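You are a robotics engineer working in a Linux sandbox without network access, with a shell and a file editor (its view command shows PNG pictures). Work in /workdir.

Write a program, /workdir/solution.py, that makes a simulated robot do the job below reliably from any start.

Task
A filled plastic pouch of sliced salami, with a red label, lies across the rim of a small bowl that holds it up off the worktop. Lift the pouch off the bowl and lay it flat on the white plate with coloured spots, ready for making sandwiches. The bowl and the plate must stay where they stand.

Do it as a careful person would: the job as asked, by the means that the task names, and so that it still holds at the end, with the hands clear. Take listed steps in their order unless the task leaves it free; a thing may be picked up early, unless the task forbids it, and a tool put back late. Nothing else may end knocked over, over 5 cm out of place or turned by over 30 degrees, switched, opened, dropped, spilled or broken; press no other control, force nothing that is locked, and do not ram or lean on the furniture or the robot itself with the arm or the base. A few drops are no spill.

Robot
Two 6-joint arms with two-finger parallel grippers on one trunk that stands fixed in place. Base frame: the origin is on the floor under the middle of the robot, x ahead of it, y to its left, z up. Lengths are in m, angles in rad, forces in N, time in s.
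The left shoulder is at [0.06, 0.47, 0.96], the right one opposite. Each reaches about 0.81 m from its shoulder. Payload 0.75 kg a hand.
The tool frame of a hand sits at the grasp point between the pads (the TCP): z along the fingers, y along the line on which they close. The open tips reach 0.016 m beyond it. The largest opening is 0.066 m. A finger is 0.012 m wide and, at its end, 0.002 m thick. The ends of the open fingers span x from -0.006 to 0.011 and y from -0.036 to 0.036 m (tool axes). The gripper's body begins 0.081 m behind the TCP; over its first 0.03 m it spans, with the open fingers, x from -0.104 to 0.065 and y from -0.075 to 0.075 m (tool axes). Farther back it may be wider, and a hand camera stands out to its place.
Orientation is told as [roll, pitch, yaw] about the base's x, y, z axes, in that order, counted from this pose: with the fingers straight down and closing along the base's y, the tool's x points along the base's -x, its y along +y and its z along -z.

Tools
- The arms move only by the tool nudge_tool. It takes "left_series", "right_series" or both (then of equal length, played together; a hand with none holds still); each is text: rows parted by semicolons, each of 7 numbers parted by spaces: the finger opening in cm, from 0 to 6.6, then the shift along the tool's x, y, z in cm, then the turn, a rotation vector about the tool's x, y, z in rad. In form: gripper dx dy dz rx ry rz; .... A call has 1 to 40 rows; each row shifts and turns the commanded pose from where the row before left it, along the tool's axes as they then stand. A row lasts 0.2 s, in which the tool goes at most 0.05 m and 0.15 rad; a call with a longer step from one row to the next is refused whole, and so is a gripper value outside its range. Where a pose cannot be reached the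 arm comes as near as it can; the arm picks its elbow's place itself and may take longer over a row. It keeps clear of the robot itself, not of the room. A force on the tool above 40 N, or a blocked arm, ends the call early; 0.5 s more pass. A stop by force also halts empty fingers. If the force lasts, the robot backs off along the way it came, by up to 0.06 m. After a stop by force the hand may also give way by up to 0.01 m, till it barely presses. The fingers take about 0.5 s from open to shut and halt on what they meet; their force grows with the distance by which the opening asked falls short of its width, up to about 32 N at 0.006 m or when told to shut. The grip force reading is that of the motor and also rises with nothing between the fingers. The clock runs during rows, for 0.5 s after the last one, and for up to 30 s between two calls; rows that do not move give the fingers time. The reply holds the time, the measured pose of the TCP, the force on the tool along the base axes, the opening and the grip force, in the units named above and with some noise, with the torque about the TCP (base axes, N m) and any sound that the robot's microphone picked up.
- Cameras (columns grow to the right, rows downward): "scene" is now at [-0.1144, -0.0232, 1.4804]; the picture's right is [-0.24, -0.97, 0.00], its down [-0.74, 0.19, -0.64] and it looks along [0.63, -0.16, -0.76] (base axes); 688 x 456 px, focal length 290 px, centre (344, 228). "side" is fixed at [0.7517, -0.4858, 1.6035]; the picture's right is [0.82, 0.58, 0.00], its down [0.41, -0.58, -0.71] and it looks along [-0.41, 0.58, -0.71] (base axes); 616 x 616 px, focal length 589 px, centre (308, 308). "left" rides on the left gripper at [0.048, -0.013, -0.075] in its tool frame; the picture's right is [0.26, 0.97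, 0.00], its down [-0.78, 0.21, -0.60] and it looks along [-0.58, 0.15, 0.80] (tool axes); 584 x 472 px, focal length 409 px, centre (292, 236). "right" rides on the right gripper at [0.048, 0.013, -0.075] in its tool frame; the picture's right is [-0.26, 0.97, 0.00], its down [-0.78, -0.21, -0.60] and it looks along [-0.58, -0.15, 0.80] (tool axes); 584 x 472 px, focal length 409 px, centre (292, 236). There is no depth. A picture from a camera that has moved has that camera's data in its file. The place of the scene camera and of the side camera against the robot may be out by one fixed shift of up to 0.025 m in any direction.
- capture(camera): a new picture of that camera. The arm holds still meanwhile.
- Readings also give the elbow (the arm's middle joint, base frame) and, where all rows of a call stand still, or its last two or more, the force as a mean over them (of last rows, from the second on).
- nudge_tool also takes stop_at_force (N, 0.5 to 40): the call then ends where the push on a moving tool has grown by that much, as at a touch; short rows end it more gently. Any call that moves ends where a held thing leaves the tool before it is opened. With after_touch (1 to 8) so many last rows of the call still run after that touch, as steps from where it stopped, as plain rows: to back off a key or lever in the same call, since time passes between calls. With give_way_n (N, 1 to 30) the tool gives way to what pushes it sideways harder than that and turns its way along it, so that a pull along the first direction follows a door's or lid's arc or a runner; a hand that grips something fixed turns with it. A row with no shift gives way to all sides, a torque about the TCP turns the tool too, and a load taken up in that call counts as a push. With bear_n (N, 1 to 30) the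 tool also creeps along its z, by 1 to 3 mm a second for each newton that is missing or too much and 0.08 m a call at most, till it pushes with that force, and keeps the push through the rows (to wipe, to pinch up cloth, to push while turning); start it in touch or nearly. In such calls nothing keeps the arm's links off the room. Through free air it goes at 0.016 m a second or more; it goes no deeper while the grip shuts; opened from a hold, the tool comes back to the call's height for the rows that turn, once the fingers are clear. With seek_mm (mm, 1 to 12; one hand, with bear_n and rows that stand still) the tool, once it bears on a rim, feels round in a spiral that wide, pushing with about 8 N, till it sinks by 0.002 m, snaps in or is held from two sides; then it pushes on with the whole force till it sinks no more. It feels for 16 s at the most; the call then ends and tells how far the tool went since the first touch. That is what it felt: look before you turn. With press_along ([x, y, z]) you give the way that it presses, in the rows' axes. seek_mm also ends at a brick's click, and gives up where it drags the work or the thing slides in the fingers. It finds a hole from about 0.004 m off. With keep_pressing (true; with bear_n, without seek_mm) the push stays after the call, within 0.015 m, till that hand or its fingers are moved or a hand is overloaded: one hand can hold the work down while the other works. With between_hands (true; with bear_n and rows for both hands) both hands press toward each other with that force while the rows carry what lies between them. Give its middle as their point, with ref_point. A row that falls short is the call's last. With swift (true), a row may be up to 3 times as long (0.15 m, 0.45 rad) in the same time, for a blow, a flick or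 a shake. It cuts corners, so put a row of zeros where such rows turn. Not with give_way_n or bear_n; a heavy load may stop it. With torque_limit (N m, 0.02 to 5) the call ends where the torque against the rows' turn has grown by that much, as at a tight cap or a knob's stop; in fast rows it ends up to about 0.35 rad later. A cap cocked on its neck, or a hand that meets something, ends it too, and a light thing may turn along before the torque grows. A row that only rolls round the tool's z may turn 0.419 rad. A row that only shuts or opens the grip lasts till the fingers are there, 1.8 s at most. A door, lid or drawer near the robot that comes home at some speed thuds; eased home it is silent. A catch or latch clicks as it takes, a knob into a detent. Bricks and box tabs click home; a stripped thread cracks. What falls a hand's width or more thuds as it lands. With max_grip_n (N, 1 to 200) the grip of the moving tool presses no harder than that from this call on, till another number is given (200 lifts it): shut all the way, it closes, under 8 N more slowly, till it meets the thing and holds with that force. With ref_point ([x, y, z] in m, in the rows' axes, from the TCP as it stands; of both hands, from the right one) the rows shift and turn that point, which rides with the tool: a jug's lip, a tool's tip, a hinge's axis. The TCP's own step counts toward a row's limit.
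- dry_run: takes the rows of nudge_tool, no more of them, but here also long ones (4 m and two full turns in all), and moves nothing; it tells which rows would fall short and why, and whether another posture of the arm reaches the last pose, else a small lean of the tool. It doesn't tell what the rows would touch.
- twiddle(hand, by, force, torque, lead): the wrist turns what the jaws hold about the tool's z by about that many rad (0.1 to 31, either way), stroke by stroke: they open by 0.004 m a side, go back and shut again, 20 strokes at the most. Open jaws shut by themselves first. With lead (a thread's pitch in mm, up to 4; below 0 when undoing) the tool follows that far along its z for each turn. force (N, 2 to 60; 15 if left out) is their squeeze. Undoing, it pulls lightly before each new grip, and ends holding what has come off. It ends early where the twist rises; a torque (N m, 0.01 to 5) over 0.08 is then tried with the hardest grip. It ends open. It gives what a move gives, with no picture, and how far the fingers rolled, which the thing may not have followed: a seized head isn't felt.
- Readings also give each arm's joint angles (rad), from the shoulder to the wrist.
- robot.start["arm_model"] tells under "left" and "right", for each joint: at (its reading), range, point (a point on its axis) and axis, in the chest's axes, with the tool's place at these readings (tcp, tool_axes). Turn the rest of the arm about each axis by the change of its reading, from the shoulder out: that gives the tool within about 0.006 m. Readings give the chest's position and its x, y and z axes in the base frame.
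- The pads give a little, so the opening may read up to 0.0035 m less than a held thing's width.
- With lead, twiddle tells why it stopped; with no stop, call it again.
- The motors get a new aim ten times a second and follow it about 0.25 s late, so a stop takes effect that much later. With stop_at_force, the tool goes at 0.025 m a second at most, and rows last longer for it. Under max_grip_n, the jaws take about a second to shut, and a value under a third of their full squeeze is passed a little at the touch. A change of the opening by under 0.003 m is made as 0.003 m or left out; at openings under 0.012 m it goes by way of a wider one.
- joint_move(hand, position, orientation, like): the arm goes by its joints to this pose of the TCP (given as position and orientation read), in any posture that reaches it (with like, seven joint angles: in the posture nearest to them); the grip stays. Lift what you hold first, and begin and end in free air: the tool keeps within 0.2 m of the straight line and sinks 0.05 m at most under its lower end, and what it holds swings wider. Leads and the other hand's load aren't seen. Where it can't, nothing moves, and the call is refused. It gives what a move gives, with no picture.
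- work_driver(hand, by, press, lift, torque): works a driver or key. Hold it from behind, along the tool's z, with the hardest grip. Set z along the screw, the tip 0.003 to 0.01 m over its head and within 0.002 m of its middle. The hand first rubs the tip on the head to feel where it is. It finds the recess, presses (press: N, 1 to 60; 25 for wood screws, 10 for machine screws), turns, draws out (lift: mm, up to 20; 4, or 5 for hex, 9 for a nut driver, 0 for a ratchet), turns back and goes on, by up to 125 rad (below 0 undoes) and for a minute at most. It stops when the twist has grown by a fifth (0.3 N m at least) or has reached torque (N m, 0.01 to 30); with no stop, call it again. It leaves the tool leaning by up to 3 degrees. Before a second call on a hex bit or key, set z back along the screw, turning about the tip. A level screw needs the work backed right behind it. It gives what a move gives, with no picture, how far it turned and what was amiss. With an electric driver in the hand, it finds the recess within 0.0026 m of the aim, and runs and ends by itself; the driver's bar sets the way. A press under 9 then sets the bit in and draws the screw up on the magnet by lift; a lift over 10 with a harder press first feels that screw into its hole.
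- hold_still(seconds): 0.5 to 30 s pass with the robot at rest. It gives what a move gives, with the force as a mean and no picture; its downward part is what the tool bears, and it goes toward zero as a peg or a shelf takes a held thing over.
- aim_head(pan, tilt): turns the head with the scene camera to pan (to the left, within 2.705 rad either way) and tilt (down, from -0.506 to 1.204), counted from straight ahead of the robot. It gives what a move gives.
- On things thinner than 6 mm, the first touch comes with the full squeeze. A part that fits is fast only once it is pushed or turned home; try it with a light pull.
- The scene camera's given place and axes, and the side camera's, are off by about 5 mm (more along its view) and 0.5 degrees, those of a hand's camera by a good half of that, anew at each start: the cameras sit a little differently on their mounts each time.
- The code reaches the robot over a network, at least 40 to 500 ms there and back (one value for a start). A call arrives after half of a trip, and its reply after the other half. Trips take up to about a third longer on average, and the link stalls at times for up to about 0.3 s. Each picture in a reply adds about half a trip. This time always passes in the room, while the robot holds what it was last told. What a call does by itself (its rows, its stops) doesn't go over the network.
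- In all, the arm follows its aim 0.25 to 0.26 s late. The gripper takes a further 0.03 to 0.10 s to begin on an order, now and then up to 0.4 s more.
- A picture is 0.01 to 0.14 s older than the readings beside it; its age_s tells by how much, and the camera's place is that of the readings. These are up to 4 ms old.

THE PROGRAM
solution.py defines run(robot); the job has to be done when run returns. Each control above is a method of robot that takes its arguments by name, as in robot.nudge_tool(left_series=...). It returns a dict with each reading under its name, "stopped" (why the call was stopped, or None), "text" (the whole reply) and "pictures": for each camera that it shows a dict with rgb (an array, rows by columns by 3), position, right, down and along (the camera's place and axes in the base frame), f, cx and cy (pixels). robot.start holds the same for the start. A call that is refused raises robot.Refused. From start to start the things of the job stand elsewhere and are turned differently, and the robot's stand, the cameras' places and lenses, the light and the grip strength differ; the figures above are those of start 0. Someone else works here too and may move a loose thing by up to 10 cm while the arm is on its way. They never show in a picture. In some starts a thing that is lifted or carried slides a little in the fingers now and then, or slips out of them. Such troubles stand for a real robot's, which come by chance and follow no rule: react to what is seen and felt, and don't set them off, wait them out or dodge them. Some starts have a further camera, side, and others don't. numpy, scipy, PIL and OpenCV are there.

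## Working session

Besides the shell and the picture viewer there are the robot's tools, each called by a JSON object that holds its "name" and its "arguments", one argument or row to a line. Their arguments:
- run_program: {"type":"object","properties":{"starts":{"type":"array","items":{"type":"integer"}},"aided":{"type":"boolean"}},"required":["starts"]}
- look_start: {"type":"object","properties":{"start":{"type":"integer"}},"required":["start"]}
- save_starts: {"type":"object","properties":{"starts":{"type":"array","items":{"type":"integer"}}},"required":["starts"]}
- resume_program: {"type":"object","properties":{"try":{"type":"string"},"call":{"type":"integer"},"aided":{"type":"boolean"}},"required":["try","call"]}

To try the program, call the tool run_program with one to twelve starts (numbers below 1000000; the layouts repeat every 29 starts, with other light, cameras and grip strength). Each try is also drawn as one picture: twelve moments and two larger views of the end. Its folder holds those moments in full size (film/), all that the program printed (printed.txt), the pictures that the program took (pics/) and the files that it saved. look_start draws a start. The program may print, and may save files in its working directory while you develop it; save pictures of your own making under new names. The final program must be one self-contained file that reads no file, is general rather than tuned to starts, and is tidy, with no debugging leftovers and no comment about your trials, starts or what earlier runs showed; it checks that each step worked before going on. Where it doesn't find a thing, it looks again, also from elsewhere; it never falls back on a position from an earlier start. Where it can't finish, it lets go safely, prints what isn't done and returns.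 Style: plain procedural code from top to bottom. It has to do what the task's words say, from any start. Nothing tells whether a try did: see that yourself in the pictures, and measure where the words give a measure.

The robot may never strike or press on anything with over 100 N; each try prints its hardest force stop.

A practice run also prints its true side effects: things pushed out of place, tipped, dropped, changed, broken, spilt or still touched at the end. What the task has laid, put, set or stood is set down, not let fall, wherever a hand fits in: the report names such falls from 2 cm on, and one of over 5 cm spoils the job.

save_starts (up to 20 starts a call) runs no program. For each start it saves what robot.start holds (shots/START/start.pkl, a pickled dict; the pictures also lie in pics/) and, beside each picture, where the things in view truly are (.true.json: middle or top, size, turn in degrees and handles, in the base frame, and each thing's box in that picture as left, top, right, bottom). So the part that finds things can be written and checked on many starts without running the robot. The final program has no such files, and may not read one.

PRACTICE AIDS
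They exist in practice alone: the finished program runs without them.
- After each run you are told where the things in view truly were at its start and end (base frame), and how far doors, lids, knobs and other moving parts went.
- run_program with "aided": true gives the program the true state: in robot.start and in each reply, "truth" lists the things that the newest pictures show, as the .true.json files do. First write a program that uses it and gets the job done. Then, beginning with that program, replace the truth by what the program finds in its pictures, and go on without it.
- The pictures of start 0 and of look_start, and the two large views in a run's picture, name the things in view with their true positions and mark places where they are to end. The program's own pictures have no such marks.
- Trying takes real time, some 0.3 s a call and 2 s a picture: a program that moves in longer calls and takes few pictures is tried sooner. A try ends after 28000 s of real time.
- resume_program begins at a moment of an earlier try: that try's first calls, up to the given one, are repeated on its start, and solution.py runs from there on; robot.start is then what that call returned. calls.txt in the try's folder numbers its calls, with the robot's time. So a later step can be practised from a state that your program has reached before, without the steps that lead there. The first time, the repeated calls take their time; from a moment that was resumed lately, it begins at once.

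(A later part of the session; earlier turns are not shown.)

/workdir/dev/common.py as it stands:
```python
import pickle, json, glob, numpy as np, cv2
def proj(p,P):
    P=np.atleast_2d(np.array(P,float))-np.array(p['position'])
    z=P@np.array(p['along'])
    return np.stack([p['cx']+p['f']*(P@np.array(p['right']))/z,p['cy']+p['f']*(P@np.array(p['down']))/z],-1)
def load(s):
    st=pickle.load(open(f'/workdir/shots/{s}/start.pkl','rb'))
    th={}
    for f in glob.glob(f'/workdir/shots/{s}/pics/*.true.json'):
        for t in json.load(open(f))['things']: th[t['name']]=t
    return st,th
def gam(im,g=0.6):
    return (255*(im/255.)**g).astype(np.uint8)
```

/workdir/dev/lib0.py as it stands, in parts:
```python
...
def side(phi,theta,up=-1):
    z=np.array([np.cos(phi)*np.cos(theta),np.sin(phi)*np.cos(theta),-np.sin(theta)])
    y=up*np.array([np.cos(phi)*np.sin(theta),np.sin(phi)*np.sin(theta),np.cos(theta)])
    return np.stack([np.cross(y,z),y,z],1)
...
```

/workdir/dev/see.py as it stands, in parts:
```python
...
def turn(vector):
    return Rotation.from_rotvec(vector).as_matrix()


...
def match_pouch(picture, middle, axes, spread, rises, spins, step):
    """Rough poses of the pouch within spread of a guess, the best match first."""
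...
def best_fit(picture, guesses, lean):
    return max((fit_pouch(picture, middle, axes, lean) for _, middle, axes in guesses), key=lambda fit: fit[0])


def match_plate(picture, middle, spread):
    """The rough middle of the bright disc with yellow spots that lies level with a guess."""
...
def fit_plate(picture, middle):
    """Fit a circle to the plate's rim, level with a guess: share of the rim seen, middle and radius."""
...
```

View /workdir/view/m.png

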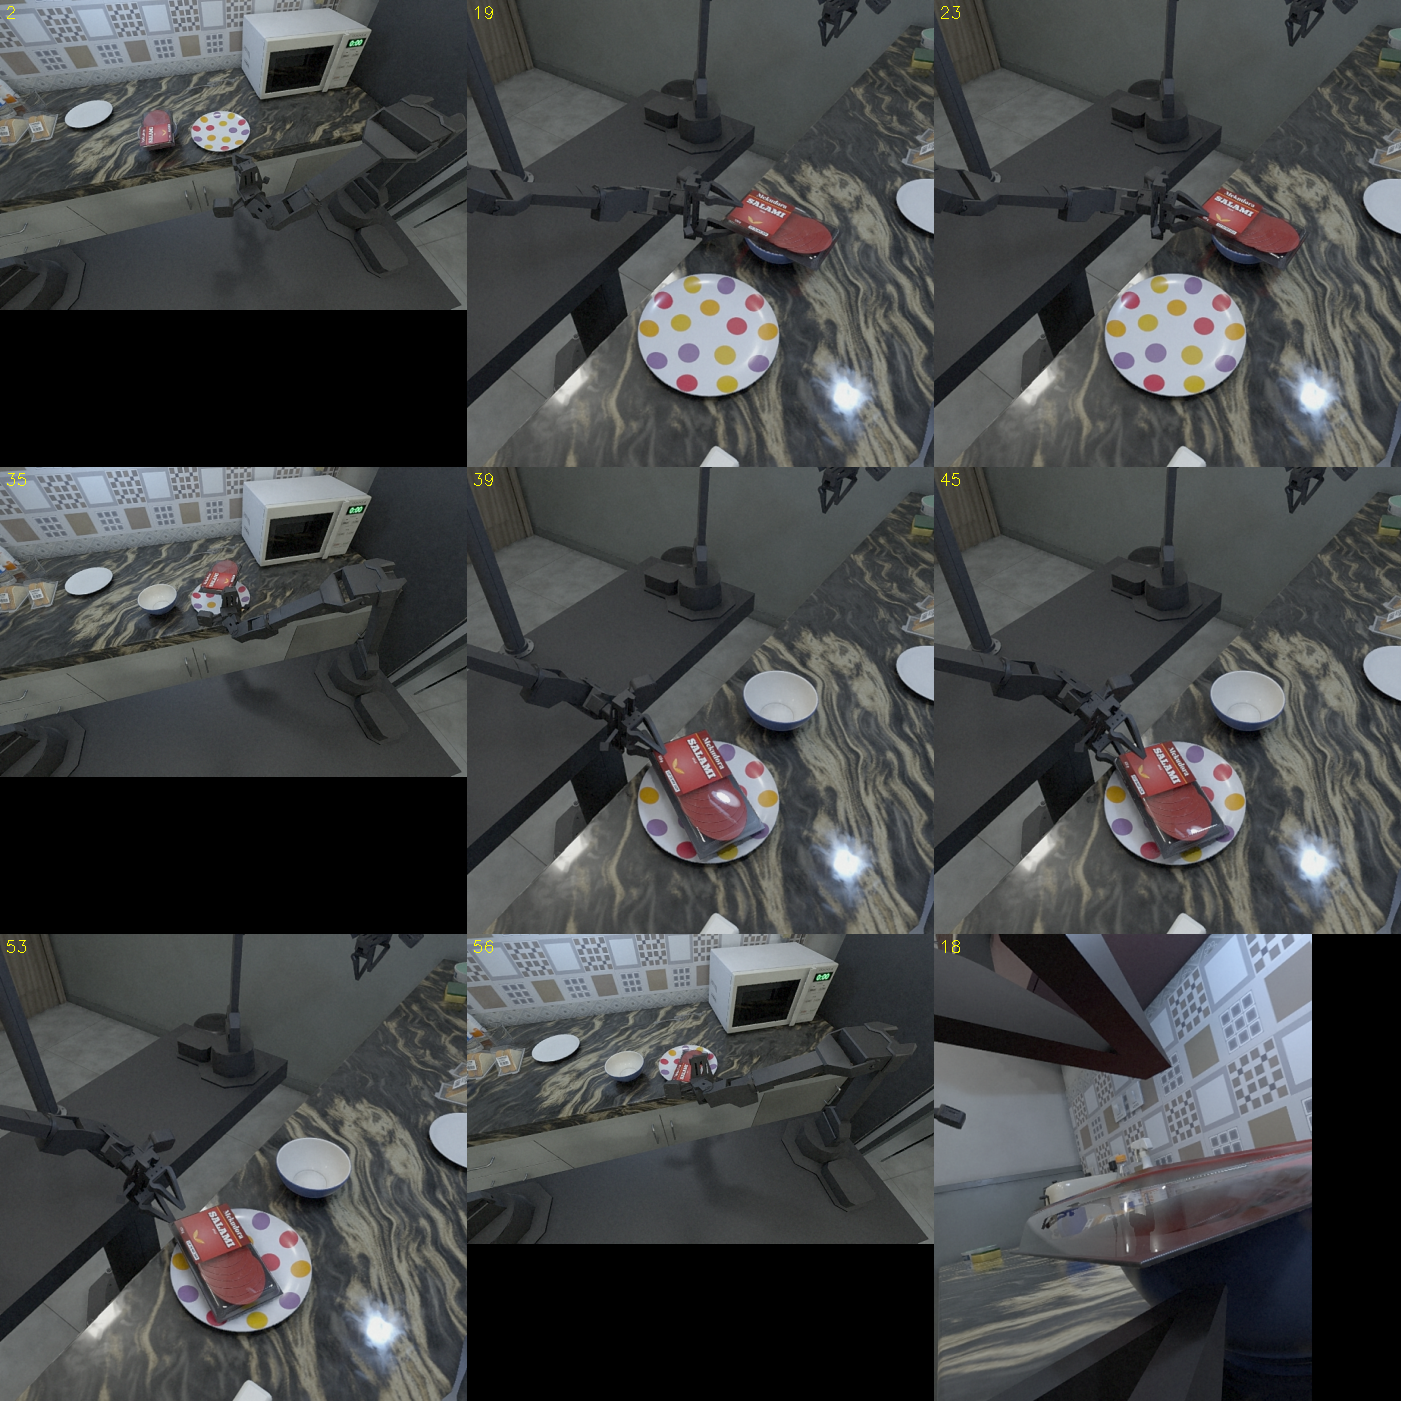

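```bash
cd /workdir/dev; cat > t_place.py <<'E'
from common import *; from kin import *
np.set_printoptions(precision=2,suppress=True,linewidth=190)
st,th=load(0); m=st['arm_model']['right']; print(np.array(m['range']).tolist()); print(np.array(m['point']).round(3).tolist())
L=pickle.load(open('../runs/007_start0/log.pkl','rb'))
q0=[r for t,r in L if t=='32'][0]['right_joint angles']; print(q0)
def way(h): return np.array([np.cos(h),np.sin(h),0])
def strain(p,h,pitch):
    w=p-0.2*np.cos(pitch)*way(h)-[.06,-.47,0]
    r=np.hypot(*w[:2]); b=(h-np.arctan2(w[1],w[0])+np.pi)%(2*np.pi)-np.pi
    return max(abs(r-.435)/.145,abs(b+1.3)/.8),r,np.degrees(b)
for s in (0,1,3,4,7,11,12,15,19):
    st,th=load(s); pl=np.array(th['spotted plate']['centre']); pl[2]=.962
    hs=np.radians(np.arange(-90,50,5))
    c=[max(strain(pl-.1*way(h),h,.06)[0],strain(pl-.085*way(h),h,.75)[0]) for h in hs]
    h=hs[np.argmin(c)]; print(s,pl[:2],'h',np.degrees(h).round(),round(min(c),2))
    q=q0
    for p,pi in ((pl-.1*way(h)+[0,0,.07],.06),(pl-.1*way(h),.2),(pl-.085*way(h),.75),(pl-.15*way(h)+[0,0,.07],.75)):
        q,e=ik(m,p,side(h,pi,-1),q); print('    ',q[[0,1,3,4,5,6]],round(e,4),np.array(strain(p,h,pi)))
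E
python t_place.py
python - <<'E'
import sys; sys.path.insert(0,'/workdir/dev')
from common import *
for s in range(20):
    st,th=load(s); print(s,np.round(st['right_position'],2),np.round(st['left_position'],2),st['head pan, tilt'],end=' | ' if s%2==0 else '\n')
E
```

```text
[[-3.05433, 3.05433], [-1.81514, 1.22173], [0.0, 0.0], [0.03491, 3.10669], [-3.05433, 3.05433], [-1.8326, 2.19911], [-3.05433, 3.05433]]
[[0.06, -0.47, -0.048], [0.06, -0.47, 0.0], [0.06, -0.47, 0.0], [0.117, -0.372, 0.284], [0.217, -0.199, 0.301], [0.267, -0.113, 0.31], [0.267, -0.114, 0.205]]
[1.234, 0.316, 0.0, 1.972, -1.803, 1.281, 0.745]
0 [ 0.49 -0.12] h -10.0 0.14
     [ 1.24  0.42  1.73 -1.61  1.41  0.58] 0.0 [  0.14   0.43 -80.9 ]
     [ 1.23  0.51  1.76 -1.52  1.32  0.67] 0.0 [  0.13   0.43 -80.42]
     [ 1.08  0.38  1.59 -0.91  1.08  0.11] 0.0 [  0.06   0.44 -72.15]
     [ 1.23  0.26  1.53 -0.85  1.3   0.05] 0.0 [  0.13   0.43 -80.46]
1 [ 0.51 -0.26] h -25.0 0.38
     [ 1.09  0.29  1.95 -1.55  1.5   0.67] 0.0 [  0.38   0.38 -87.27]
     [ 1.08  0.39  1.97 -1.47  1.39  0.78] 0.0 [  0.38   0.38 -86.72]
     [ 0.91  0.22  1.84 -0.94  1.09  0.24] 0.0 [  0.32   0.39 -77.16]
     [ 1.08  0.11  1.75 -0.85  1.34  0.17] 0.0 [  0.38   0.38 -86.77]
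3 [ 0.41 -0.29] h -35.0 0.74
     [ 1.28  0.25  2.02 -1.31  1.78  0.73] 0.0 [   0.74    0.36 -108.53]
     [ 1.27  0.34  2.05 -1.2   1.63  0.87] 0.0 [   0.73    0.36 -107.98]
     [ 1.09  0.1   2.01 -0.85  1.3   0.49] 0.0 [  0.61   0.35 -97.75]
     [ 1.27  0.05  1.82 -0.77  1.59  0.43] 0.0 [   0.73    0.36 -108.03]
4 [ 0.43 -0.39] h -50.0 0.77
     [ 1.04  0.24  2.02 -1.3   1.79  0.74] 0.0 [   0.77    0.36 -109.57]
     [ 1.03  0.34  2.06 -1.19  1.64  0.88] 0.0 [   0.75    0.36 -109.03]
     [ 0.85  0.09  2.02 -0.85  1.31  0.5 ] 0.0 [  0.63   0.34 -98.77]
     [ 1.03  0.04  1.83 -0.76  1.6   0.44] 0.0 [   0.75    0.36 -109.08]
7 [ 0.4  -0.31] h -35.0 0.75
     [ 1.29  0.21  2.07 -1.3   1.78  0.75] 0.0 [   0.75    0.35 -109.07]
     [ 1.28  0.31  2.11 -1.2   1.63  0.89] 0.0 [   0.74    0.35 -108.51]
     [ 1.1   0.06  2.07 -0.85  1.29  0.5 ] 0.0 [  0.71   0.33 -97.87]
     [ 1.28  0.01  1.87 -0.77  1.59  0.44] 0.0 [   0.74    0.35 -108.56]
11 [ 0.37 -0.15] h -10.0 0.52
     [ 1.54  0.29  1.96 -1.43  1.64  0.68] 0.0 [  0.52   0.38 -98.19]
     [ 1.53  0.38  1.99 -1.34  1.52  0.8 ] 0.0 [  0.51   0.38 -97.64]
     [ 1.36  0.18  1.91 -0.9   1.2   0.37] 0.0 [  0.43   0.37 -87.73]
     [ 1.53  0.1   1.76 -0.82  1.47  0.3 ] 0.0 [  0.51   0.38 -97.69]
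12 [ 0.46 -0.32] h -35.0 0.57
     [ 1.12  0.24  2.04 -1.42  1.65  0.71] 0.0 [  0.54   0.36 -98.99]
     [ 1.11  0.33  2.07 -1.33  1.52  0.84] 0.0 [  0.54   0.36 -98.42]
     [ 0.92  0.12  1.99 -0.91  1.19  0.39] 0.0 [  0.57   0.35 -87.97]
     [ 1.11  0.04  1.84 -0.81  1.47  0.32] 0.0 [  0.54   0.36 -98.47]
15 [ 0.58 -0.23] h -25.0 0.16
     [ 0.98  0.46  1.66 -1.6   1.41  0.55] 0.0 [  0.15   0.44 -81.45]
     [ 0.98  0.54  1.69 -1.51  1.33  0.64] 0.0 [  0.14   0.44 -80.99]
     [ 0.84  0.43  1.52 -0.9   1.1   0.09] 0.0 [  0.16   0.46 -72.96]
     [ 0.98  0.31  1.46 -0.84  1.32  0.04] 0.0 [  0.14   0.44 -81.03]
19 [ 0.57 -0.2 ] h -20.0 0.15
     [ 1.01  0.45  1.68 -1.63  1.36  0.56] 0.0 [  0.08   0.44 -78.08]
     [ 1.01  0.53  1.71 -1.54  1.28  0.64] 0.0 [  0.07   0.44 -77.61]
     [ 0.87  0.43  1.52 -0.9   1.06  0.06] 0.0 [  0.15   0.46 -69.66]
     [ 1.01  0.3   1.48 -0.84  1.27  0.01] 0.0 [  0.07   0.44 -77.66]
0 [ 0.27 -0.12  1.07] [0.33 0.72 1.1 ] [-0.246, 0.871] | 1 [ 0.35 -0.23  1.07] [0.38 0.65 1.05] [-0.286, 0.66]
2 [ 0.35 -0.23  1.07] [0.36 0.68 1.06] [-0.36, 0.717] | 3 [ 0.31 -0.28  1.14] [0.39 0.63 1.05] [-0.337, 0.937]
4 [ 0.37 -0.33  1.12] [0.4  0.47 1.11] [-0.471, 0.693] | 5 [ 0.32 -0.15  1.07] [0.35 0.69 1.06] [-0.047, 0.946]
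6 [ 0.3  -0.19  1.13] [0.35 0.69 1.05] [0.019, 0.92] | 7 [ 0.43 -0.35  1.07] [0.38 0.64 1.06] [-0.18, 0.768]
8 [ 0.32 -0.26  1.12] [0.38 0.65 1.05] [-0.284, 0.723] | 9 [ 0.31 -0.17  1.07] [0.37 0.66 1.06] [-0.284, 0.681]
10 [ 0.31 -0.17  1.12] [0.37 0.67 1.08] [-0.316, 0.798] | 11 [ 0.27 -0.1   1.07] [0.32 0.15 1.07] [-0.335, 0.92]
12 [ 0.33 -0.26  1.11] [0.38 0.65 1.06] [-0.028, 0.883] | 13 [ 0.32 -0.16  1.07] [0.33 0.71 1.06] [-0.298, 0.791]
14 [ 0.32 -0.16  1.07] [0.34 0.71 1.06] [-0.326, 0.707] | 15 [ 0.3  -0.19  1.12] [0.36 0.68 1.06] [-0.148, 0.929]
16 [ 0.26 -0.12  1.12] [0.33 0.72 1.09] [-0.286, 0.702] | 17 [ 0.31 -0.18  1.07] [0.37 0.67 1.06] [0.042, 0.881]
18 [ 0.27 -0.1   1.07] [0.33 0.72 1.08] [-0.12, 0.761] | 19 [ 0.31 -0.17  1.12] [0.35 0.68 1.06] [-0.244, 0.841]
```

```bash
cd /workdir/dev; cp act.py act_proto.py; python - <<'E'
s=open('see.py').read()
head,rest=s.split("\n\n\ndef turn(vector)")
open('see_body.py','w').write("\n\ndef turn(vector)"+rest)
open('head.py','w').write('''"""Take the salami pouch off its bowl and lay it flat on the spotted plate.

The right hand pinches an overhanging corner of the pouch from the side, one finger under it and one over it. The
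scene camera tells where the pouch lies against the plate, the hand's camera where it lies against the fingers.
"""
import cv2
import numpy as np
from scipy.optimize import least_squares
from scipy.spatial.transform import Rotation

UP = np.array([0.0, 0.0, 1.0])

POUCH_HALF = np.array([0.1075, 0.0625, 0.009])
LABEL_MIDDLE = np.array([-0.046, 0.0, 0.009])
CORNER_GRIP = np.array([0.091, 0.038, 0.0])
PLATE_RADIUS = 0.124
BOWL_OVER_RIM = 0.058  # height of the pouch's middle over the plate's rim while it lies on the bowl

SHOULDER = np.array([0.06, -0.47, 0.96])
FINGERS_DOWN = np.diag([-1.0, 1.0, -1.0])
HAND_CAMERA = np.array([0.048, 0.013, -0.075])
WRIST_TO_TCP = 0.2
TCP_TO_TIP = 0.016
OPEN = 0.066

PARK = np.array([0.20, -0.10, 1.03])
LEFT_PARK = np.array([0.36, 0.62, 1.10])
WORK_AREA = np.array([0.5, 0.0, 0.94])
GRIP_PITCH = 0.06
TOUCH_PITCH = 0.2
RELEASE_PITCH = 0.75
LIFT = 0.055
''')
E
cat > act.py <<'E'


def picture_from(job, camera):
    return job["robot"].capture(camera=camera)["pictures"][camera]


def way(heading):
    return np.array([np.cos(heading), np.sin(heading), 0.0])


def heading_of(vector):
    return np.arctan2(vector[1], vector[0])


def levelled(axes):
    return turn(heading_of(axes[:, 0]) * UP)


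def level_part(vector):
    return vector * [1, 1, 0]


def track_pouch(picture, middle, axes, spread, lean):
    """The pouch's middle and axes near a guess, or None."""
    guesses = match_pouch(picture, middle, axes, spread, np.linspace(-0.6, 0.6, 9) * spread, [-0.2, -0.1, 0, 0.1, 0.2], 0.003)
    quality, middle, axes = best_fit(picture, guesses[:2], lean)
    note("pouch", quality, middle, np.degrees(Rotation.from_matrix(axes).as_rotvec()))
    return (middle, axes) if quality > 0.45 else None


def find_pouch(picture):
    """The pouch's middle and axes anywhere in the work area, or None."""
    guesses = match_pouch(picture, WORK_AREA, np.eye(3), 0.4, [-0.04, 0.02], np.radians(np.arange(0, 360, 12)), 0.005)
    for _, middle, axes in guesses[:3]:
        pouch = track_pouch(picture, middle, axes, 0.09, 0.03)
        if pouch:
            return pouch
    return None


def find_plate(picture, middle, spread):
    """The middle of the spotted plate's rim, level with a guess and within spread of it, or None."""
    score, middle = match_plate(picture, middle, spread)
    share, middle, radius = fit_plate(picture, middle)
    note("plate", score, share, middle, radius)
    return middle if score > 0.04 and share > 0.3 and abs(radius - PLATE_RADIUS) < 0.009 else None


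def pose_of(reading, hand="right"):
    axes = Rotation.from_euler("xyz", reading[hand + "_orientation"]).as_matrix() @ FINGERS_DOWN
    return np.array(reading[hand + "_position"]), axes


def hand_axes(heading, pitch, roll=0.0):
    """Fingers along heading and pitched down; without roll, one finger lies above the other."""
    level = np.array([[0.0, 0.0, 1.0], [-1.0, 0.0, 0.0], [0.0, -1.0, 0.0]])
    return turn(heading * UP) @ turn([0, pitch, 0]) @ level @ turn(roll * UP)


def strain(position, heading, pitch):
    """How far a pose is from the middle of the right arm's range; the range ends at about 1."""
    wrist = level_part(position - WRIST_TO_TCP * np.cos(pitch) * way(heading) - SHOULDER)
    bend = heading_of(way(heading - heading_of(wrist)))
    return max(abs(np.linalg.norm(wrist) - 0.435) / 0.145, abs(bend + 1.3) / 0.8)


def send(job, position, axes, opening, stride, hand="right", least_rows=1):
    """One straight move by the difference between the pose read and the pose wanted; False if it was cut short."""
    here, facing = pose_of(job["reading"], hand)
    twist = Rotation.from_matrix(facing.T @ axes).as_rotvec()
    length = max(np.linalg.norm(position - here), np.linalg.norm(twist) / 4)
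    count = int(np.clip(np.ceil(length / stride), least_rows, 40))
    first = job["reading"][hand + "_gripper_width"] if opening > 0 else 0.0
    rows = []
    for k in range(count):
        shift = (facing @ turn(twist * k / count)).T @ (position - here) / count
        width = np.clip(first + (opening - first) * (k + 1) / count, 0, OPEN)
        rows.append(" ".join(f"{value:.4f}" for value in (100 * width, *(100 * shift), *(twist / count))))
    job["reading"] = job["robot"].nudge_tool(**{hand + "_series": "; ".join(rows)})
    return not job["reading"]["stopped"] and "out of reach" not in job["reading"]["text"]


def move(job, position, axes, opening, tolerance=0.015, stride=0.025, hand="right"):
    """Go to a pose, and make up for the joints' friction until the reading is within tolerance."""
    for _ in range(6):
        if not send(job, position, axes, opening, stride, hand):
            return False
        miss = np.linalg.norm(pose_of(job["reading"], hand)[0] - position)
        if miss < tolerance:
            break
    return miss < tolerance + 0.006


def set_jaws(job, opening):
    send(job, *pose_of(job["reading"]), opening, 0.025, least_rows=5)


def holds_pouch(job):
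    return abs(job["reading"]["right_gripper_width"] - 2 * POUCH_HALF[2]) < 0.007


def clear_left_hand(job):
    here, facing = pose_of(job["reading"], "left")
    if here[1] < 0.45:
        move(job, LEFT_PARK, facing, OPEN, 0.03, hand="left")


def withdraw(job):
    """Draw the open hand back along the worktop, then up."""
    here, facing = pose_of(job["reading"])
    back = way(heading_of(facing[:, 2]))
    move(job, here - 0.06 * back + 0.004 * UP, facing, OPEN, 0.02, 0.008)
    move(job, here - 0.08 * back + 0.08 * UP, facing, OPEN, 0.03)


def survey(job):
    """With the hand out of the way, find the pouch and the plate; look from other head angles if need be."""
    move(job, PARK, hand_axes(0.26, 0.15), OPEN)
    for head in (None, (-0.2, 0.75), (0.2, 0.85), (-0.6, 0.85)):
        if head:
            job["reading"] = job["robot"].aim_head(pan=head[0], tilt=head[1])
        picture = picture_from(job, "scene")
        pouch = find_pouch(picture)
        if pouch:
            rim = job["plate"][2] if "plate" in job else pouch[0][2] - BOWL_OVER_RIM
            plate = find_plate(picture, level_part(WORK_AREA) + rim * UP, 0.5)
            if plate is not None:
                job["pouch"], job["axes"], job["plate"] = *pouch, plate
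                return True
    return False


def choose_grip(middle, level):
    """The corner (from the pouch's middle) and the hand's heading that suit the arm best."""
    options = []
    for end in (-1, 1):
        for side in (-1, 1):
            for slant in (0.42, 0.66, 0.9):
                corner = level @ (CORNER_GRIP * [end, side, 0])
                heading = heading_of(level @ [-end * np.cos(slant), -side * np.sin(slant), 0])
                worst = max(strain(middle + corner - back * way(heading), heading, GRIP_PITCH) for back in (0, 0.07))
                options.append((max(worst, 0.95) + 0.1 * slant + 0.01 * worst, corner, heading))
    return min(options, key=lambda option: option[0])[1:]


def look_with_hand(job, middle, axes, heading, distance, spread):
    """The pouch's pose as the hand's camera sees it from this distance, or None."""
    facing = hand_axes(heading, 0.12, -1.35)
    sight = facing @ (-HAND_CAMERA / np.linalg.norm(HAND_CAMERA))
    if not move(job, middle + axes @ LABEL_MIDDLE - distance * sight - facing @ HAND_CAMERA, facing, OPEN, 0.012):
        return None
    picture = picture_from(job, "right")
    guesses = match_pouch(picture, middle, axes, 2 * spread, np.linspace(-spread, spread, 9), [-0.1, 0, 0.1], 0.003)
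    quality, middle, axes = best_fit(picture, guesses[:3], 0.15)
    note("hand", quality, middle, np.degrees(Rotation.from_matrix(axes).as_rotvec()))
    return (middle, axes) if quality > 0.6 else None


def pick_up(job):
    """Pinch a corner of the pouch and lift it; returns what went wrong, if anything."""
    level = levelled(job["axes"])
    corner, heading = choose_grip(job["pouch"], level)
    far = look_with_hand(job, job["pouch"], level, heading, 0.26, 0.045)
    near = far and look_with_hand(job, *far, heading, 0.20, 0.015)
    if not near:
        return "the hand's camera does not find the pouch"

    # The pouch lies level, so its apparent lean is the error in the hand's reading.
    here = pose_of(job["reading"])[0]
    job["skew"] = near[1] @ level.T
    middle = here + job["skew"].T @ (near[0] - here)
    job["scene_to_arm"] = middle - job["pouch"]
    note("offset", job["scene_to_arm"], np.degrees(Rotation.from_matrix(job["skew"]).as_rotvec()))
    grip = middle + corner + 0.008 * UP
    facing = job["skew"] @ hand_axes(heading, GRIP_PITCH)
    if not (move(job, grip - 0.07 * way(heading) + 0.06 * UP, facing, OPEN)
            and move(job, grip - 0.065 * way(heading), facing, OPEN, 0.005, 0.015)):
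        return "the hand does not get to the pouch"
    pouch = track_pouch(picture_from(job, "scene"), job["pouch"], level, 0.03, 0.03)
    if not pouch or np.linalg.norm(level_part(pouch[0] - job["pouch"])) > 0.008:
        return "the pouch has moved"
    if not (move(job, grip - 0.03 * way(heading), facing, OPEN, 0.004, 0.01) and move(job, grip, facing, OPEN, 0.0025, 0.01)):
        return "the fingers do not get round the pouch"
    set_jaws(job, 0.03)
    set_jaws(job, 0.0)
    if not holds_pouch(job):
        return "the fingers missed the pouch"
    job["grip"] = grip, facing
    job["held"] = turn(-heading * UP) @ -corner
    job["held_axes"] = turn(-heading * UP) @ level
    move(job, grip + LIFT * UP, facing, 0.0, 0.01, 0.015)
    return None if holds_pouch(job) else "the pouch slipped out as it was lifted"


def look_at_load(job):
    """Find the plate again and the pouch in the hand; returns the level way from the pouch to the plate, or None."""
    picture = picture_from(job, "scene")
    here, facing = pose_of(job["reading"])
    spin = turn(heading_of((job["skew"].T @ facing)[:, 2]) * UP)
    pouch = track_pouch(picture, here + spin @ job["held"] - job["scene_to_arm"], spin @ job["held_axes"], 0.05, 0.1)
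    plate = find_plate(picture, job["plate"], 0.15)
    if not pouch or plate is None:
        return None
    job["plate"] = plate
    return level_part(plate - pouch[0])


def carry(job):
    """Bring the pouch over the middle of the plate; returns what went wrong, if anything."""
    height = job["grip"][0][2] + LIFT
    for _ in range(5):
        gap = look_at_load(job)
        if gap is None:
            return "the pouch or the plate is not seen on the way"
        if np.linalg.norm(gap) < 0.006:
            return None
        here, facing = pose_of(job["reading"])
        heading = heading_of((job["skew"].T @ facing)[:, 2])
        target = level_part(here + turn(heading * UP) @ job["held"] + gap) + height * UP
        if np.linalg.norm(gap) > 0.04:
            heading = min(np.arange(-1.6, 0.9, 0.05), key=lambda h: max(
                strain(target - turn(h * UP) @ job["held"], h, pitch) for pitch in (GRIP_PITCH, RELEASE_PITCH)))
        job["spot"], job["heading"] = target - turn(heading * UP) @ job["held"], heading
        move(job, job["spot"], job["skew"] @ hand_axes(heading, GRIP_PITCH), 0.0, 0.006, 0.02)
        if not holds_pouch(job):
            return "the pouch slipped out on the way"
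        if np.linalg.norm(gap) < 0.02:
            return None
    return "the pouch does not get over the plate"


def lay_down(job):
    """Touch the far corner down, then tip the opening hand steeply so that the pouch slides off the lower finger."""
    heading, skew = job["heading"], job["skew"]
    rim = job["plate"][2] + job["scene_to_arm"][2]
    low = level_part(job["spot"]) + (rim + 0.009 + 0.21 * np.sin(TOUCH_PITCH)) * UP
    arrived = move(job, low, skew @ hand_axes(heading, TOUCH_PITCH), 0.0, 0.004, 0.01)
    if not holds_pouch(job):
        return "the pouch slipped out over the plate"
    if not arrived:
        return "the pouch does not get down to the plate"
    peek(job)
    edge = low + hand_axes(heading, TOUCH_PITCH) @ [0, POUCH_HALF[2], -0.018]
    for pitch, opening in ((0.3, 0.036), (0.45, 0.05), (0.6, OPEN), (RELEASE_PITCH, OPEN)):
        tipped = hand_axes(heading, pitch)
        move(job, edge - tipped @ [0, opening / 2, -0.018], skew @ tipped, opening, 0.007, 0.008)
        peek(job)
    tip = level_part(edge + 0.022 * way(heading)) + (rim + 0.009) * UP
    move(job, tip - tipped @ [0, OPEN / 2, TCP_TO_TIP], skew @ tipped, OPEN, 0.004, 0.005)
    peek(job)
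    return None


def put_back(job):
    """Return the held pouch to where it was taken from."""
    grip, facing = job["grip"]
    move(job, grip + LIFT * UP, facing, 0.0, 0.008, 0.02)
    move(job, grip - 0.005 * UP, facing, 0.0, 0.004, 0.01)
    set_jaws(job, OPEN)


def run(robot):
    job = {"robot": robot, "reading": robot.start}
    clear_left_hand(job)
    trouble = None
    for _ in range(4):
        if not survey(job):
            trouble = "the pouch or the plate is not to be seen"
            break
        offset = job["pouch"] - job["plate"]
        note("RESULT", offset, np.degrees(np.arccos(job["axes"][2, 2])))
        if offset[2] < 0.035:
            trouble = None if np.linalg.norm(offset[:2]) < 0.025 else "the pouch is not in the middle of the plate"
            break
        trouble = pick_up(job) or carry(job) or lay_down(job)
        note("TROUBLE", trouble)
        if holds_pouch(job):
            put_back(job)
        withdraw(job)
    print("Not done: " + trouble if trouble else "Done: the pouch lies flat on the spotted plate.")
E
cat > tail.py <<'E'


LINES = []
def note(*a):
    LINES.append("   # " + " ".join(f"{x:.3f}" if isinstance(x, (float, np.floating)) else str(x) for x in a))
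def peek(job):
    picture_from(job, "right")
_run = run
def run(robot):
    import pickle, traceback, sys
    np.set_printoptions(precision=3, suppress=True, linewidth=200)
    log = [("start", robot.start)]
    lines = LINES
    class Proxy:
        start = robot.start
        Refused = robot.Refused
        def __getattr__(self, name):
            def call(**k):
                r = getattr(robot, name)(**k)
                f = sys._getframe(1); names = []
                while f and f.f_code.co_filename == run_file and len(names) < 6:
                    names.append(f"{f.f_code.co_name}:{f.f_lineno}"); f = f.f_back
                n = len(log); log.append((f"{n}", dict(r, call=name, args=k)))
                s = f"{n} {name[:5]} {k.get('camera','')} " + "<".join(x for x in names if x.split(':')[0] not in ('send', 'move', 'picture_from', 'run', 'peek'))[:30]
                if "right_position" in r:
                    p, R = pose_of(r)
                    s += f" t{r['time']} {p} h{np.degrees(heading_of(R[:,2])):.0f} p{np.degrees(-np.arcsin(R[2,2])):.1f} w{r['right_gripper_width']*1000:.1f} Fz{r['right_wrist_force'][2]} {r['stopped'] or ''}"
                    s += " ".join(l for l in r['text'].split('\n') if any(w in l for w in ('reach', 'sound', 'thud', 'heard', 'slip')))
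                if name == "dry_run": s += r['text']
                if name == "capture":
                    for t in r.get("truth", []):
                        if t["name"] == "sliced meat pack": s += f" TRUE {t['centre']} y{t['yaw']} t{t['tilt']} {t['foot_top_z']}"
                        if t["name"] == "spotted plate": s += f" PL {t['centre'][:2]}"
                        if t["name"] == "cereal bowl" and k['camera'] == 'scene': s += f" BO {t['centre'][:2]}"
                lines.append(s)
                return r
            return call
    run_file = _run.__code__.co_filename
    try:
        _run(Proxy())
    finally:
        pickle.dump(log, open("log.pkl", "wb")); open("log.txt", "w").write("\n".join(lines) + "\n")
E
cat > build.sh <<'E'
cd /workdir/dev; cat head.py see_body.py act.py tail.py > ../solution.py; python -c "import ast;ast.parse(open('/workdir/solution.py').read())"
E
sh build.sh
```

```text
(no output)
```

{"name": "run_program", "arguments": {
  "starts": [0,4,11],
  "aided": true
}}

```text
start 0: the program ran to its end; ended at 69 s after 45 calls; force stops 0; side effects: none; picture: runs/008_start0/film.png
truly, at the start (base frame, m): sliced meat pack middle [0.5, 0.13, 0.967], turned 0.0 degrees; spotted plate middle [0.495, -0.118, 0.899], turned -89.0 degrees; cereal bowl middle [0.5, 0.13, 0.924], turned -90.0 degrees; sandwich pack cover middle [0.706, 0.735, 0.939], turned -96.0 degrees; mug middle [0.67, 0.865, 0.937], turned -140.0 degrees; sandwich pack cover middle [0.701, 0.624, 0.939], turned -82.0 degrees; ham sandwich middle [0.71, 0.735, 0.916]; cheese sandwich middle [0.705, 0.624, 0.915]; sandwich pack middle [0.71, 0.735, 0.894], turned -96.0 degrees; sandwich pack middle [0.705, 0.625, 0.894], turned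 -82.0 degrees
truly, at the end (base frame, m): sliced meat pack middle [0.454, -0.118, 0.916], turned -29.0 degrees; spotted plate middle [0.483, -0.117, 0.899], turned -89.0 degrees; cereal bowl middle [0.5, 0.13, 0.924], turned -90.0 degrees; sandwich pack cover middle [0.706, 0.735, 0.939], turned -96.0 degrees; mug middle [0.67, 0.865, 0.937], turned -140.0 degrees; sandwich pack cover middle [0.701, 0.624, 0.939], turned -82.0 degrees; ham sandwich middle [0.71, 0.735, 0.916]; cheese sandwich middle [0.705, 0.624, 0.915]; sandwich pack middle [0.71, 0.735, 0.894], turned -96.0 degrees; sandwich pack middle [0.705, 0.625, 0.894], turned -82.0 degrees
Not done: the pouch is not in the middle of the plate

start 4: the program ran to its end; ended at 177 s after 113 calls; force stops 0; side effects: none; picture: runs/008_start4/film.png
truly, at the start (base frame, m): sliced meat pack middle [0.45, 0.03, 0.967], turned 0.0 degrees; spotted plate middle [0.435, -0.389, 0.899], turned 161.0 degrees; sandwich pack cover middle [0.651, 0.524, 0.939], turned -82.0 degrees; cheese sandwich middle [0.654, 0.525, 0.915]; sandwich pack middle [0.655, 0.525, 0.894], turned -82.0 degrees; sandwich pack cover middle [0.656, 0.635, 0.939], turned -96.0 degrees; ham sandwich middle [0.66, 0.635, 0.916]; sandwich pack middle [0.66, 0.635, 0.894], turned -96.0 degrees; side plate middle [0.7, 0.35, 0.9], turned -90.0 degrees; microwave door middle [0.625, -0.652, 1.043], turned to 0.0 degrees (shut 0.0, open 98.0); cereal bowl middle [0.45, 0.03, 0.924], turned -90.0 degrees; mug middle [0.62, 0.765, 0.937], turned -140.0 degrees
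truly, at the end (base frame, m): sliced meat pack middle [0.427, 0.038, 0.967], turned 12.0 degrees; spotted plate middle [0.435, -0.389, 0.899], turned 161.0 degrees; cereal bowl middle [0.468, 0.04, 0.924], turned -87.0 degrees; sandwich pack cover middle [0.651, 0.524, 0.939], turned -82.0 degrees; cheese sandwich middle [0.654, 0.525, 0.915]; sandwich pack middle [0.655, 0.525, 0.894], turned -82.0 degrees; sandwich pack cover middle [0.656, 0.635, 0.939], turned -96.0 degrees; ham sandwich middle [0.66, 0.635, 0.916]; sandwich pack middle [0.66, 0.635, 0.894], turned -96.0 degrees; side plate middle [0.7, 0.35, 0.9], turned -90.0 degrees; mug middle [0.62, 0.765, 0.937], turned -140.0 degrees
truly, parts that move: microwave door turns from 0 (shut) to 98 (open) degrees: 0 at the start, 0 to 0 on the way, 0 at the end
Not done: the pouch or the plate is not seen on the way

start 11: the program ran to its end; ended at 69 s after 49 calls; force stops 0; side effects: none; picture: runs/008_start11/film.png
truly, at the start (base frame, m): sliced meat pack middle [0.4, 0.13, 0.967], turned 0.0 degrees; spotted plate middle [0.367, -0.146, 0.899], turned 74.0 degrees; cereal bowl middle [0.4, 0.13, 0.924], turned -90.0 degrees
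truly, at the end (base frame, m): sliced meat pack middle [0.321, -0.15, 0.915], turned -20.0 degrees; spotted plate middle [0.367, -0.146, 0.899], turned 74.0 degrees; sandwich pack cover middle [0.601, 0.624, 0.939], turned -82.0 degrees; cheese sandwich middle [0.604, 0.625, 0.915]; sandwich pack middle [0.605, 0.625, 0.894], turned -82.0 degrees; sandwich pack cover middle [0.606, 0.735, 0.939], turned -96.0 degrees; cereal bowl middle [0.4, 0.13, 0.924], turned -90.0 degrees; ham sandwich middle [0.61, 0.735, 0.916]; sandwich pack middle [0.61, 0.735, 0.894], turned -96.0 degrees; mug middle [0.57, 0.865, 0.937], turned -140.0 degrees; side plate middle [0.65, 0.45, 0.9], turned -90.0 degrees; lid middle [0.75, 0.83, 1.1], turned -90.0 degrees
Not done: the pouch or the plate is not to be seen
```

```bash
cd /workdir/runs; cut -c1-200 008_start0/log.txt; echo; tail -n +22 008_start11/log.txt | cut -c1-200
```

```text
1 nudge  survey:312 t5.1 [ 0.201 -0.1    1.025] h14 p8.5 w65.9 Fz-3.5 
2 captu scene survey:316 TRUE [0.5, 0.13, 0.967] y0.0 t0 [0.958, 0.976] PL [0.495, -0.118] BO [0.5, 0.13]
   # pouch 0.785 [0.518 0.128 0.962] [-0.7   -1.503 -0.141]
   # plate 0.397 1.000 [ 0.509 -0.122  0.904] 0.126
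   # RESULT [0.009 0.25  0.058] 1.658
3 nudge  look_with_hand:344<pick_up:357 t10.1 [0.364 0.036 1.078] h25 p6.8 w65.9 Fz-1.2 
4 captu right look_with_hand:346<pick_up:357 TRUE [0.5, 0.13, 0.967] y0.0 t0 [0.958, 0.976] PL [0.495, -0.118]
   # hand 0.783 [0.489 0.148 0.977] [ 0.262 -2.103  2.482]
5 nudge  look_with_hand:344<pick_up:358 t12.5 [0.381 0.085 1.048] h24 p7.1 w65.9 Fz-0.9 
6 captu right look_with_hand:346<pick_up:358 TRUE [0.5, 0.13, 0.967] y0.0 t0 [0.958, 0.976] PL [0.495, -0.118]
   # hand 0.729 [0.49  0.146 0.977] [ 0.243 -2.239  2.443]
   # offset [-0.027  0.013  0.01 ] [ 0.24  -2.239  2.575]
7 nudge  pick_up:370 t17.1 [0.337 0.079 1.022] h26 p2.5 w65.9 Fz-5.1 
8 nudge  pick_up:370 t18.2 [0.334 0.076 1.04 ] h26 p1.1 w65.9 Fz-4.3 
9 nudge  pick_up:371 t20.0 [0.337 0.076 1.002] h27 p-0.1 w65.9 Fz5.2 
10 nudge  pick_up:371 t21.2 [0.339 0.076 0.978] h27 p1.2 w65.9 Fz3.9 
11 captu scene pick_up:373 TRUE [0.5, 0.13, 0.967] y0.0 t0 [0.958, 0.976] PL [0.495, -0.118] BO [0.5, 0.13]
   # pouch 0.785 [0.518 0.128 0.962] [-0.789 -1.437 -0.095]
12 nudge  pick_up:376 t23.8 [0.371 0.088 0.977] h26 p1.6 w65.9 Fz3.1 
13 nudge  pick_up:376 t24.8 [0.371 0.092 0.981] h27 p1.4 w65.9 Fz3.1 
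14 nudge  pick_up:376 t26.4 [0.398 0.104 0.981] h27 p1.4 w65.9 Fz2.7 
15 nudge  set_jaws:289<pick_up:378 t28.5 [0.399 0.105 0.98 ] h27 p1.3 w30.1 Fz2.8 
16 nudge  set_jaws:289<pick_up:379 t30.5 [0.4   0.105 0.98 ] h27 p1.4 w17.3 Fz3.7 
17 nudge  pick_up:385 t32.2 [0.401 0.104 1.003] h26 p3.3 w17.3 Fz-10.2 
18 nudge  pick_up:385 t33.6 [0.399 0.103 1.036] h27 p1.4 w17.3 Fz-8.8 
19 captu scene look_at_load:391<carry:406 TRUE [0.502, 0.137, 1.025] y3.0 t4 [1.008, 1.042] PL [0.495, -0.118] BO [0.5, 0.13]
   # pouch 0.763 [0.521 0.135 1.02 ] [-2.418  1.679  2.382]
   # plate 0.350 0.850 [ 0.509 -0.122  0.904] 0.126
20 nudge  carry:418 t37.8 [ 0.382 -0.095  1.043] h-5 p1.0 w17.3 Fz-5.8 
21 nudge  carry:418 t38.9 [ 0.381 -0.101  1.039] h-6 p1.2 w17.3 Fz-3.7 
22 captu scene look_at_load:391<carry:406 TRUE [0.489, -0.126, 1.027] y-30.0 t4 [1.01, 1.043] PL [0.495, -0.118] BO [0.5, 0.13]
   # pouch 0.723 [ 0.506 -0.13   1.024] [ -0.848   2.68  -31.047]
   # plate 0.071 0.483 [ 0.509 -0.122  0.904] 0.126
23 nudge  carry:418 t40.9 [ 0.383 -0.099  1.043] h-6 p1.2 w17.3 Fz0.2 
24 nudge  carry:418 t41.9 [ 0.385 -0.094  1.036] h-6 p1.3 w17.3 Fz0.1 
25 nudge  lay_down:431 t44.3 [ 0.385 -0.089  0.97 ] h-6 p8.7 w17.3 Fz3.6 
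26 nudge  lay_down:431 t45.4 [ 0.384 -0.093  0.964] h-6 p9.1 w17.3 Fz3.0 
27 captu right lay_down:436 TRUE [0.489, -0.118, 0.939] y-31.0 t11 [0.906, 0.972] PL [0.495, -0.118]
28 nudge  lay_down:440 t47.6 [ 0.387 -0.096  0.951] h-6 p15.4 w35.5 Fz-8.6 
29 nudge  lay_down:440 t49.0 [ 0.388 -0.094  0.97 ] h-6 p15.6 w35.5 Fz-8.0 
30 captu right lay_down:441 TRUE [0.487, -0.118, 0.937] y-31.0 t12 [0.904, 0.969] PL [0.495, -0.118]
31 nudge  lay_down:440 t51.3 [ 0.391 -0.094  0.976] h-6 p23.2 w50.4 Fz-9.1 
32 captu right lay_down:441 TRUE [0.484, -0.118, 0.937] y-31.0 t13 [0.903, 0.971] PL [0.495, -0.118]
33 nudge  lay_down:440 t53.6 [ 0.398 -0.095  0.976] h-6 p32.5 w65.8 Fz-7.6 
34 captu right lay_down:441 TRUE [0.484, -0.117, 0.937] y-32.0 t13 [0.903, 0.971] PL [0.495, -0.118]
35 nudge  lay_down:440 t56.1 [ 0.401 -0.096  0.972] h-5 p40.7 w65.8 Fz-7.8 
36 captu right lay_down:441 TRUE [0.484, -0.117, 0.937] y-32.0 t13 [0.903, 0.972] PL [0.495, -0.118]
37 nudge  lay_down:443 t58.1 [ 0.401 -0.093  0.972] h-4 p40.5 w65.8 Fz1.9 
38 nudge  lay_down:443 t59.5 [ 0.398 -0.096  0.965] h-5 p40.6 w65.8 Fz4.9 
39 nudge  lay_down:443 t60.7 [ 0.396 -0.096  0.954] h-6 p41.0 w65.8 Fz-0.9 
40 nudge  lay_down:443 t61.7 [ 0.397 -0.095  0.955] h-6 p40.7 w65.8 Fz0.5 
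41 captu right lay_down:444 TRUE [0.483, -0.117, 0.929] y-31.0 t8 [0.903, 0.954] PL [0.495, -0.118]
   # TROUBLE None
42 nudge  withdraw:306 t64.6 [ 0.341 -0.086  0.952] h-6 p40.5 w65.8 Fz-4.2 
43 nudge  withdraw:307 t66.3 [ 0.315 -0.093  1.03 ] h-6 p40.8 w65.8 Fz-9.1 
44 nudge  survey:312 t68.5 [ 0.201 -0.097  1.041] h15 p8.1 w65.8 Fz-0.9 
45 captu scene survey:316 TRUE [0.454, -0.118, 0.916] y-29.0 t1 [0.904, 0.928] PL [0.483, -0.117] BO [0.5, 0.13]
   # pouch 0.737 [ 0.472 -0.123  0.911] [ -1.635  -0.449 -29.107]
   # plate 0.308 0.758 [ 0.497 -0.121  0.904] 0.126
   # RESULT [-0.025 -0.002  0.007] 1.677

15 nudge  pick_up:376 t26.2 [0.296 0.097 0.968] h26 p6.1 w66.0 Fz2.8 
16 nudge  set_jaws:289<pick_up:378 t28.0 [0.297 0.098 0.968] h26 p6.1 w30.1 Fz3.1 
17 nudge  set_jaws:289<pick_up:379 t29.7 [0.297 0.098 0.968] h26 p6.1 w17.3 Fz2.8 
18 nudge  pick_up:385 t31.1 [0.297 0.097 0.998] h26 p7.5 w17.3 Fz-9.5 
19 nudge  pick_up:385 t32.2 [0.298 0.098 1.02 ] h26 p6.2 w17.3 Fz-7.7 
20 captu scene look_at_load:391<carry:406 TRUE [0.402, 0.129, 1.021] y0.0 t3 [1.005, 1.037] PL [0.367, -0.146] BO [0.4, 0.13]
   # pouch 0.763 [0.404 0.123 1.022] [-2.663  1.355 -0.561]
   # plate 0.298 0.775 [ 0.367 -0.155  0.908] 0.127
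21 nudge  carry:418 t35.8 [ 0.256 -0.123  1.032] h-6 p5.9 w17.3 Fz-6.1 
22 nudge  carry:418 t36.5 [ 0.255 -0.128  1.027] h-7 p6.6 w17.3 Fz-3.8 
23 captu scene look_at_load:391<carry:406 TRUE [0.362, -0.15, 1.033] y-32.0 t3 [1.018, 1.047] PL [0.367, -0.146] BO [0.4, 0.13]
   # pouch 0.745 [ 0.362 -0.158  1.035] [ -1.347   1.268 -32.3  ]
   # plate 0.190 0.592 [ 0.366 -0.154  0.908] 0.126
24 nudge  lay_down:431 t39.2 [ 0.253 -0.126  0.959] h-7 p14.1 w17.3 Fz3.8 
25 nudge  lay_down:431 t40.0 [ 0.256 -0.127  0.951] h-7 p14.6 w17.3 Fz2.9 
26 captu right lay_down:436 TRUE [0.363, -0.147, 0.943] y-32.0 t10 [0.912, 0.974] PL [0.367, -0.146]
27 nudge  lay_down:440 t41.2 [ 0.259 -0.129  0.948] h-7 p19.3 w36.5 Fz-8.5 
28 nudge  lay_down:440 t42.1 [ 0.258 -0.127  0.958] h-7 p20.2 w36.5 Fz-9.2 
29 captu right lay_down:441 TRUE [0.361, -0.149, 0.938] y-32.0 t13 [0.905, 0.972] PL [0.367, -0.146]
30 nudge  lay_down:440 t43.8 [ 0.262 -0.126  0.962] h-7 p28.7 w50.0 Fz-9.0 
31 captu right lay_down:441 TRUE [0.36, -0.149, 0.939] y-32.0 t13 [0.904, 0.973] PL [0.367, -0.146]
32 nudge  lay_down:440 t45.4 [ 0.268 -0.128  0.966] h-7 p37.3 w66.0 Fz-7.9 
33 captu right lay_down:441 TRUE [0.359, -0.151, 0.939] y-31.0 t13 [0.904, 0.974] PL [0.367, -0.146]
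34 nudge  lay_down:440 t47.1 [ 0.271 -0.13   0.958] h-7 p46.1 w66.0 Fz-8.4 
35 captu right lay_down:441 TRUE [0.359, -0.154, 0.937] y-29.0 t12 [0.904, 0.971] PL [0.367, -0.146]
36 nudge  lay_down:443 t48.5 [ 0.27  -0.126  0.958] h-6 p46.2 w66.0 Fz1.0 
37 nudge  lay_down:443 t49.7 [ 0.27  -0.125  0.949] h-6 p45.5 w66.0 Fz6.2 
38 nudge  lay_down:443 t50.4 [ 0.269 -0.126  0.947] h-6 p45.8 w66.0 Fz3.6 
39 captu right lay_down:444 TRUE [0.358, -0.155, 0.931] y-29.0 t8 [0.904, 0.957] PL [0.367, -0.146]
   # TROUBLE None
40 nudge  withdraw:306 t52.7 [ 0.209 -0.122  0.945] h-8 p45.7 w66.0 Fz-3.0 
41 nudge  withdraw:307 t54.1 [ 0.19  -0.117  1.018] h-8 p45.6 w66.0 Fz-8.1 
42 nudge  survey:312 t56.2 [ 0.199 -0.099  1.042] h15 p8.6 w66.0 Fz3.8 
43 captu scene survey:316 TRUE [0.321, -0.15, 0.915] y-20.0 t3 [0.9, 0.93] PL [0.367, -0.146] BO [0.4, 0.13]
   # pouch 0.248 [ 0.307 -0.156  0.936] [  0.539   0.523 -19.852]
   # pouch 0.238 [ 0.307 -0.156  0.935] [  0.575   0.515 -19.34 ]
   # pouch 0.168 [ 0.253 -0.05   0.929] [  0.407   1.022 160.765]
44 aim_h  survey:315 t60.1 [ 0.199 -0.1    1.042] h15 p8.3 w66.0 Fz2.2 
45 captu scene survey:316 TRUE [0.321, -0.15, 0.915] y-20.0 t3 [0.9, 0.93] PL [0.367, -0.146] BO [0.4, 0.13]
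   # pouch 0.272 [ 0.311 -0.157  0.929] [  1.137   0.731 -20.47 ]
   # pouch 0.266 [ 0.312 -0.157  0.928] [  1.046   0.386 -20.168]
   # pouch 0.168 [ 0.254 -0.049  0.931] [ -0.242   1.184 160.601]
46 aim_h  survey:315 t64.1 [ 0.199 -0.1    1.042] h15 p8.3 w66.0 Fz1.1 
47 captu scene survey:316 TRUE [0.321, -0.15, 0.915] y-20.0 t3 [0.9, 0.93] PL [0.367, -0.146] BO [0.4, 0.13]
   # pouch 0.342 [ 0.303 -0.151  0.944] [ -0.438   0.107 -20.297]
   # pouch 0.354 [ 0.305 -0.152  0.941] [ -0.415   0.296 -20.289]
   # pouch 0.139 [ 0.262 -0.044  0.92 ] [ -0.379   0.732 159.784]
48 aim_h  survey:315 t68.6 [ 0.199 -0.1    1.042] h15 p8.3 w66.0 Fz1.8 
49 captu scene survey:316 TRUE [0.321, -0.15, 0.915] y-20.0 t3 [0.9, 0.93] PL [0.367, -0.146] BO [0.4, 0.13]
   # pouch 0.281 [ 0.314 -0.158  0.926] [  0.031  -0.524 -19.196]
   # pouch 0.271 [ 0.316 -0.157  0.925] [  0.248  -0.407 -18.59 ]
   # pouch 0.285 [ 0.45  -0.228  0.894] [ -0.214  -0.993 -34.2  ]
```

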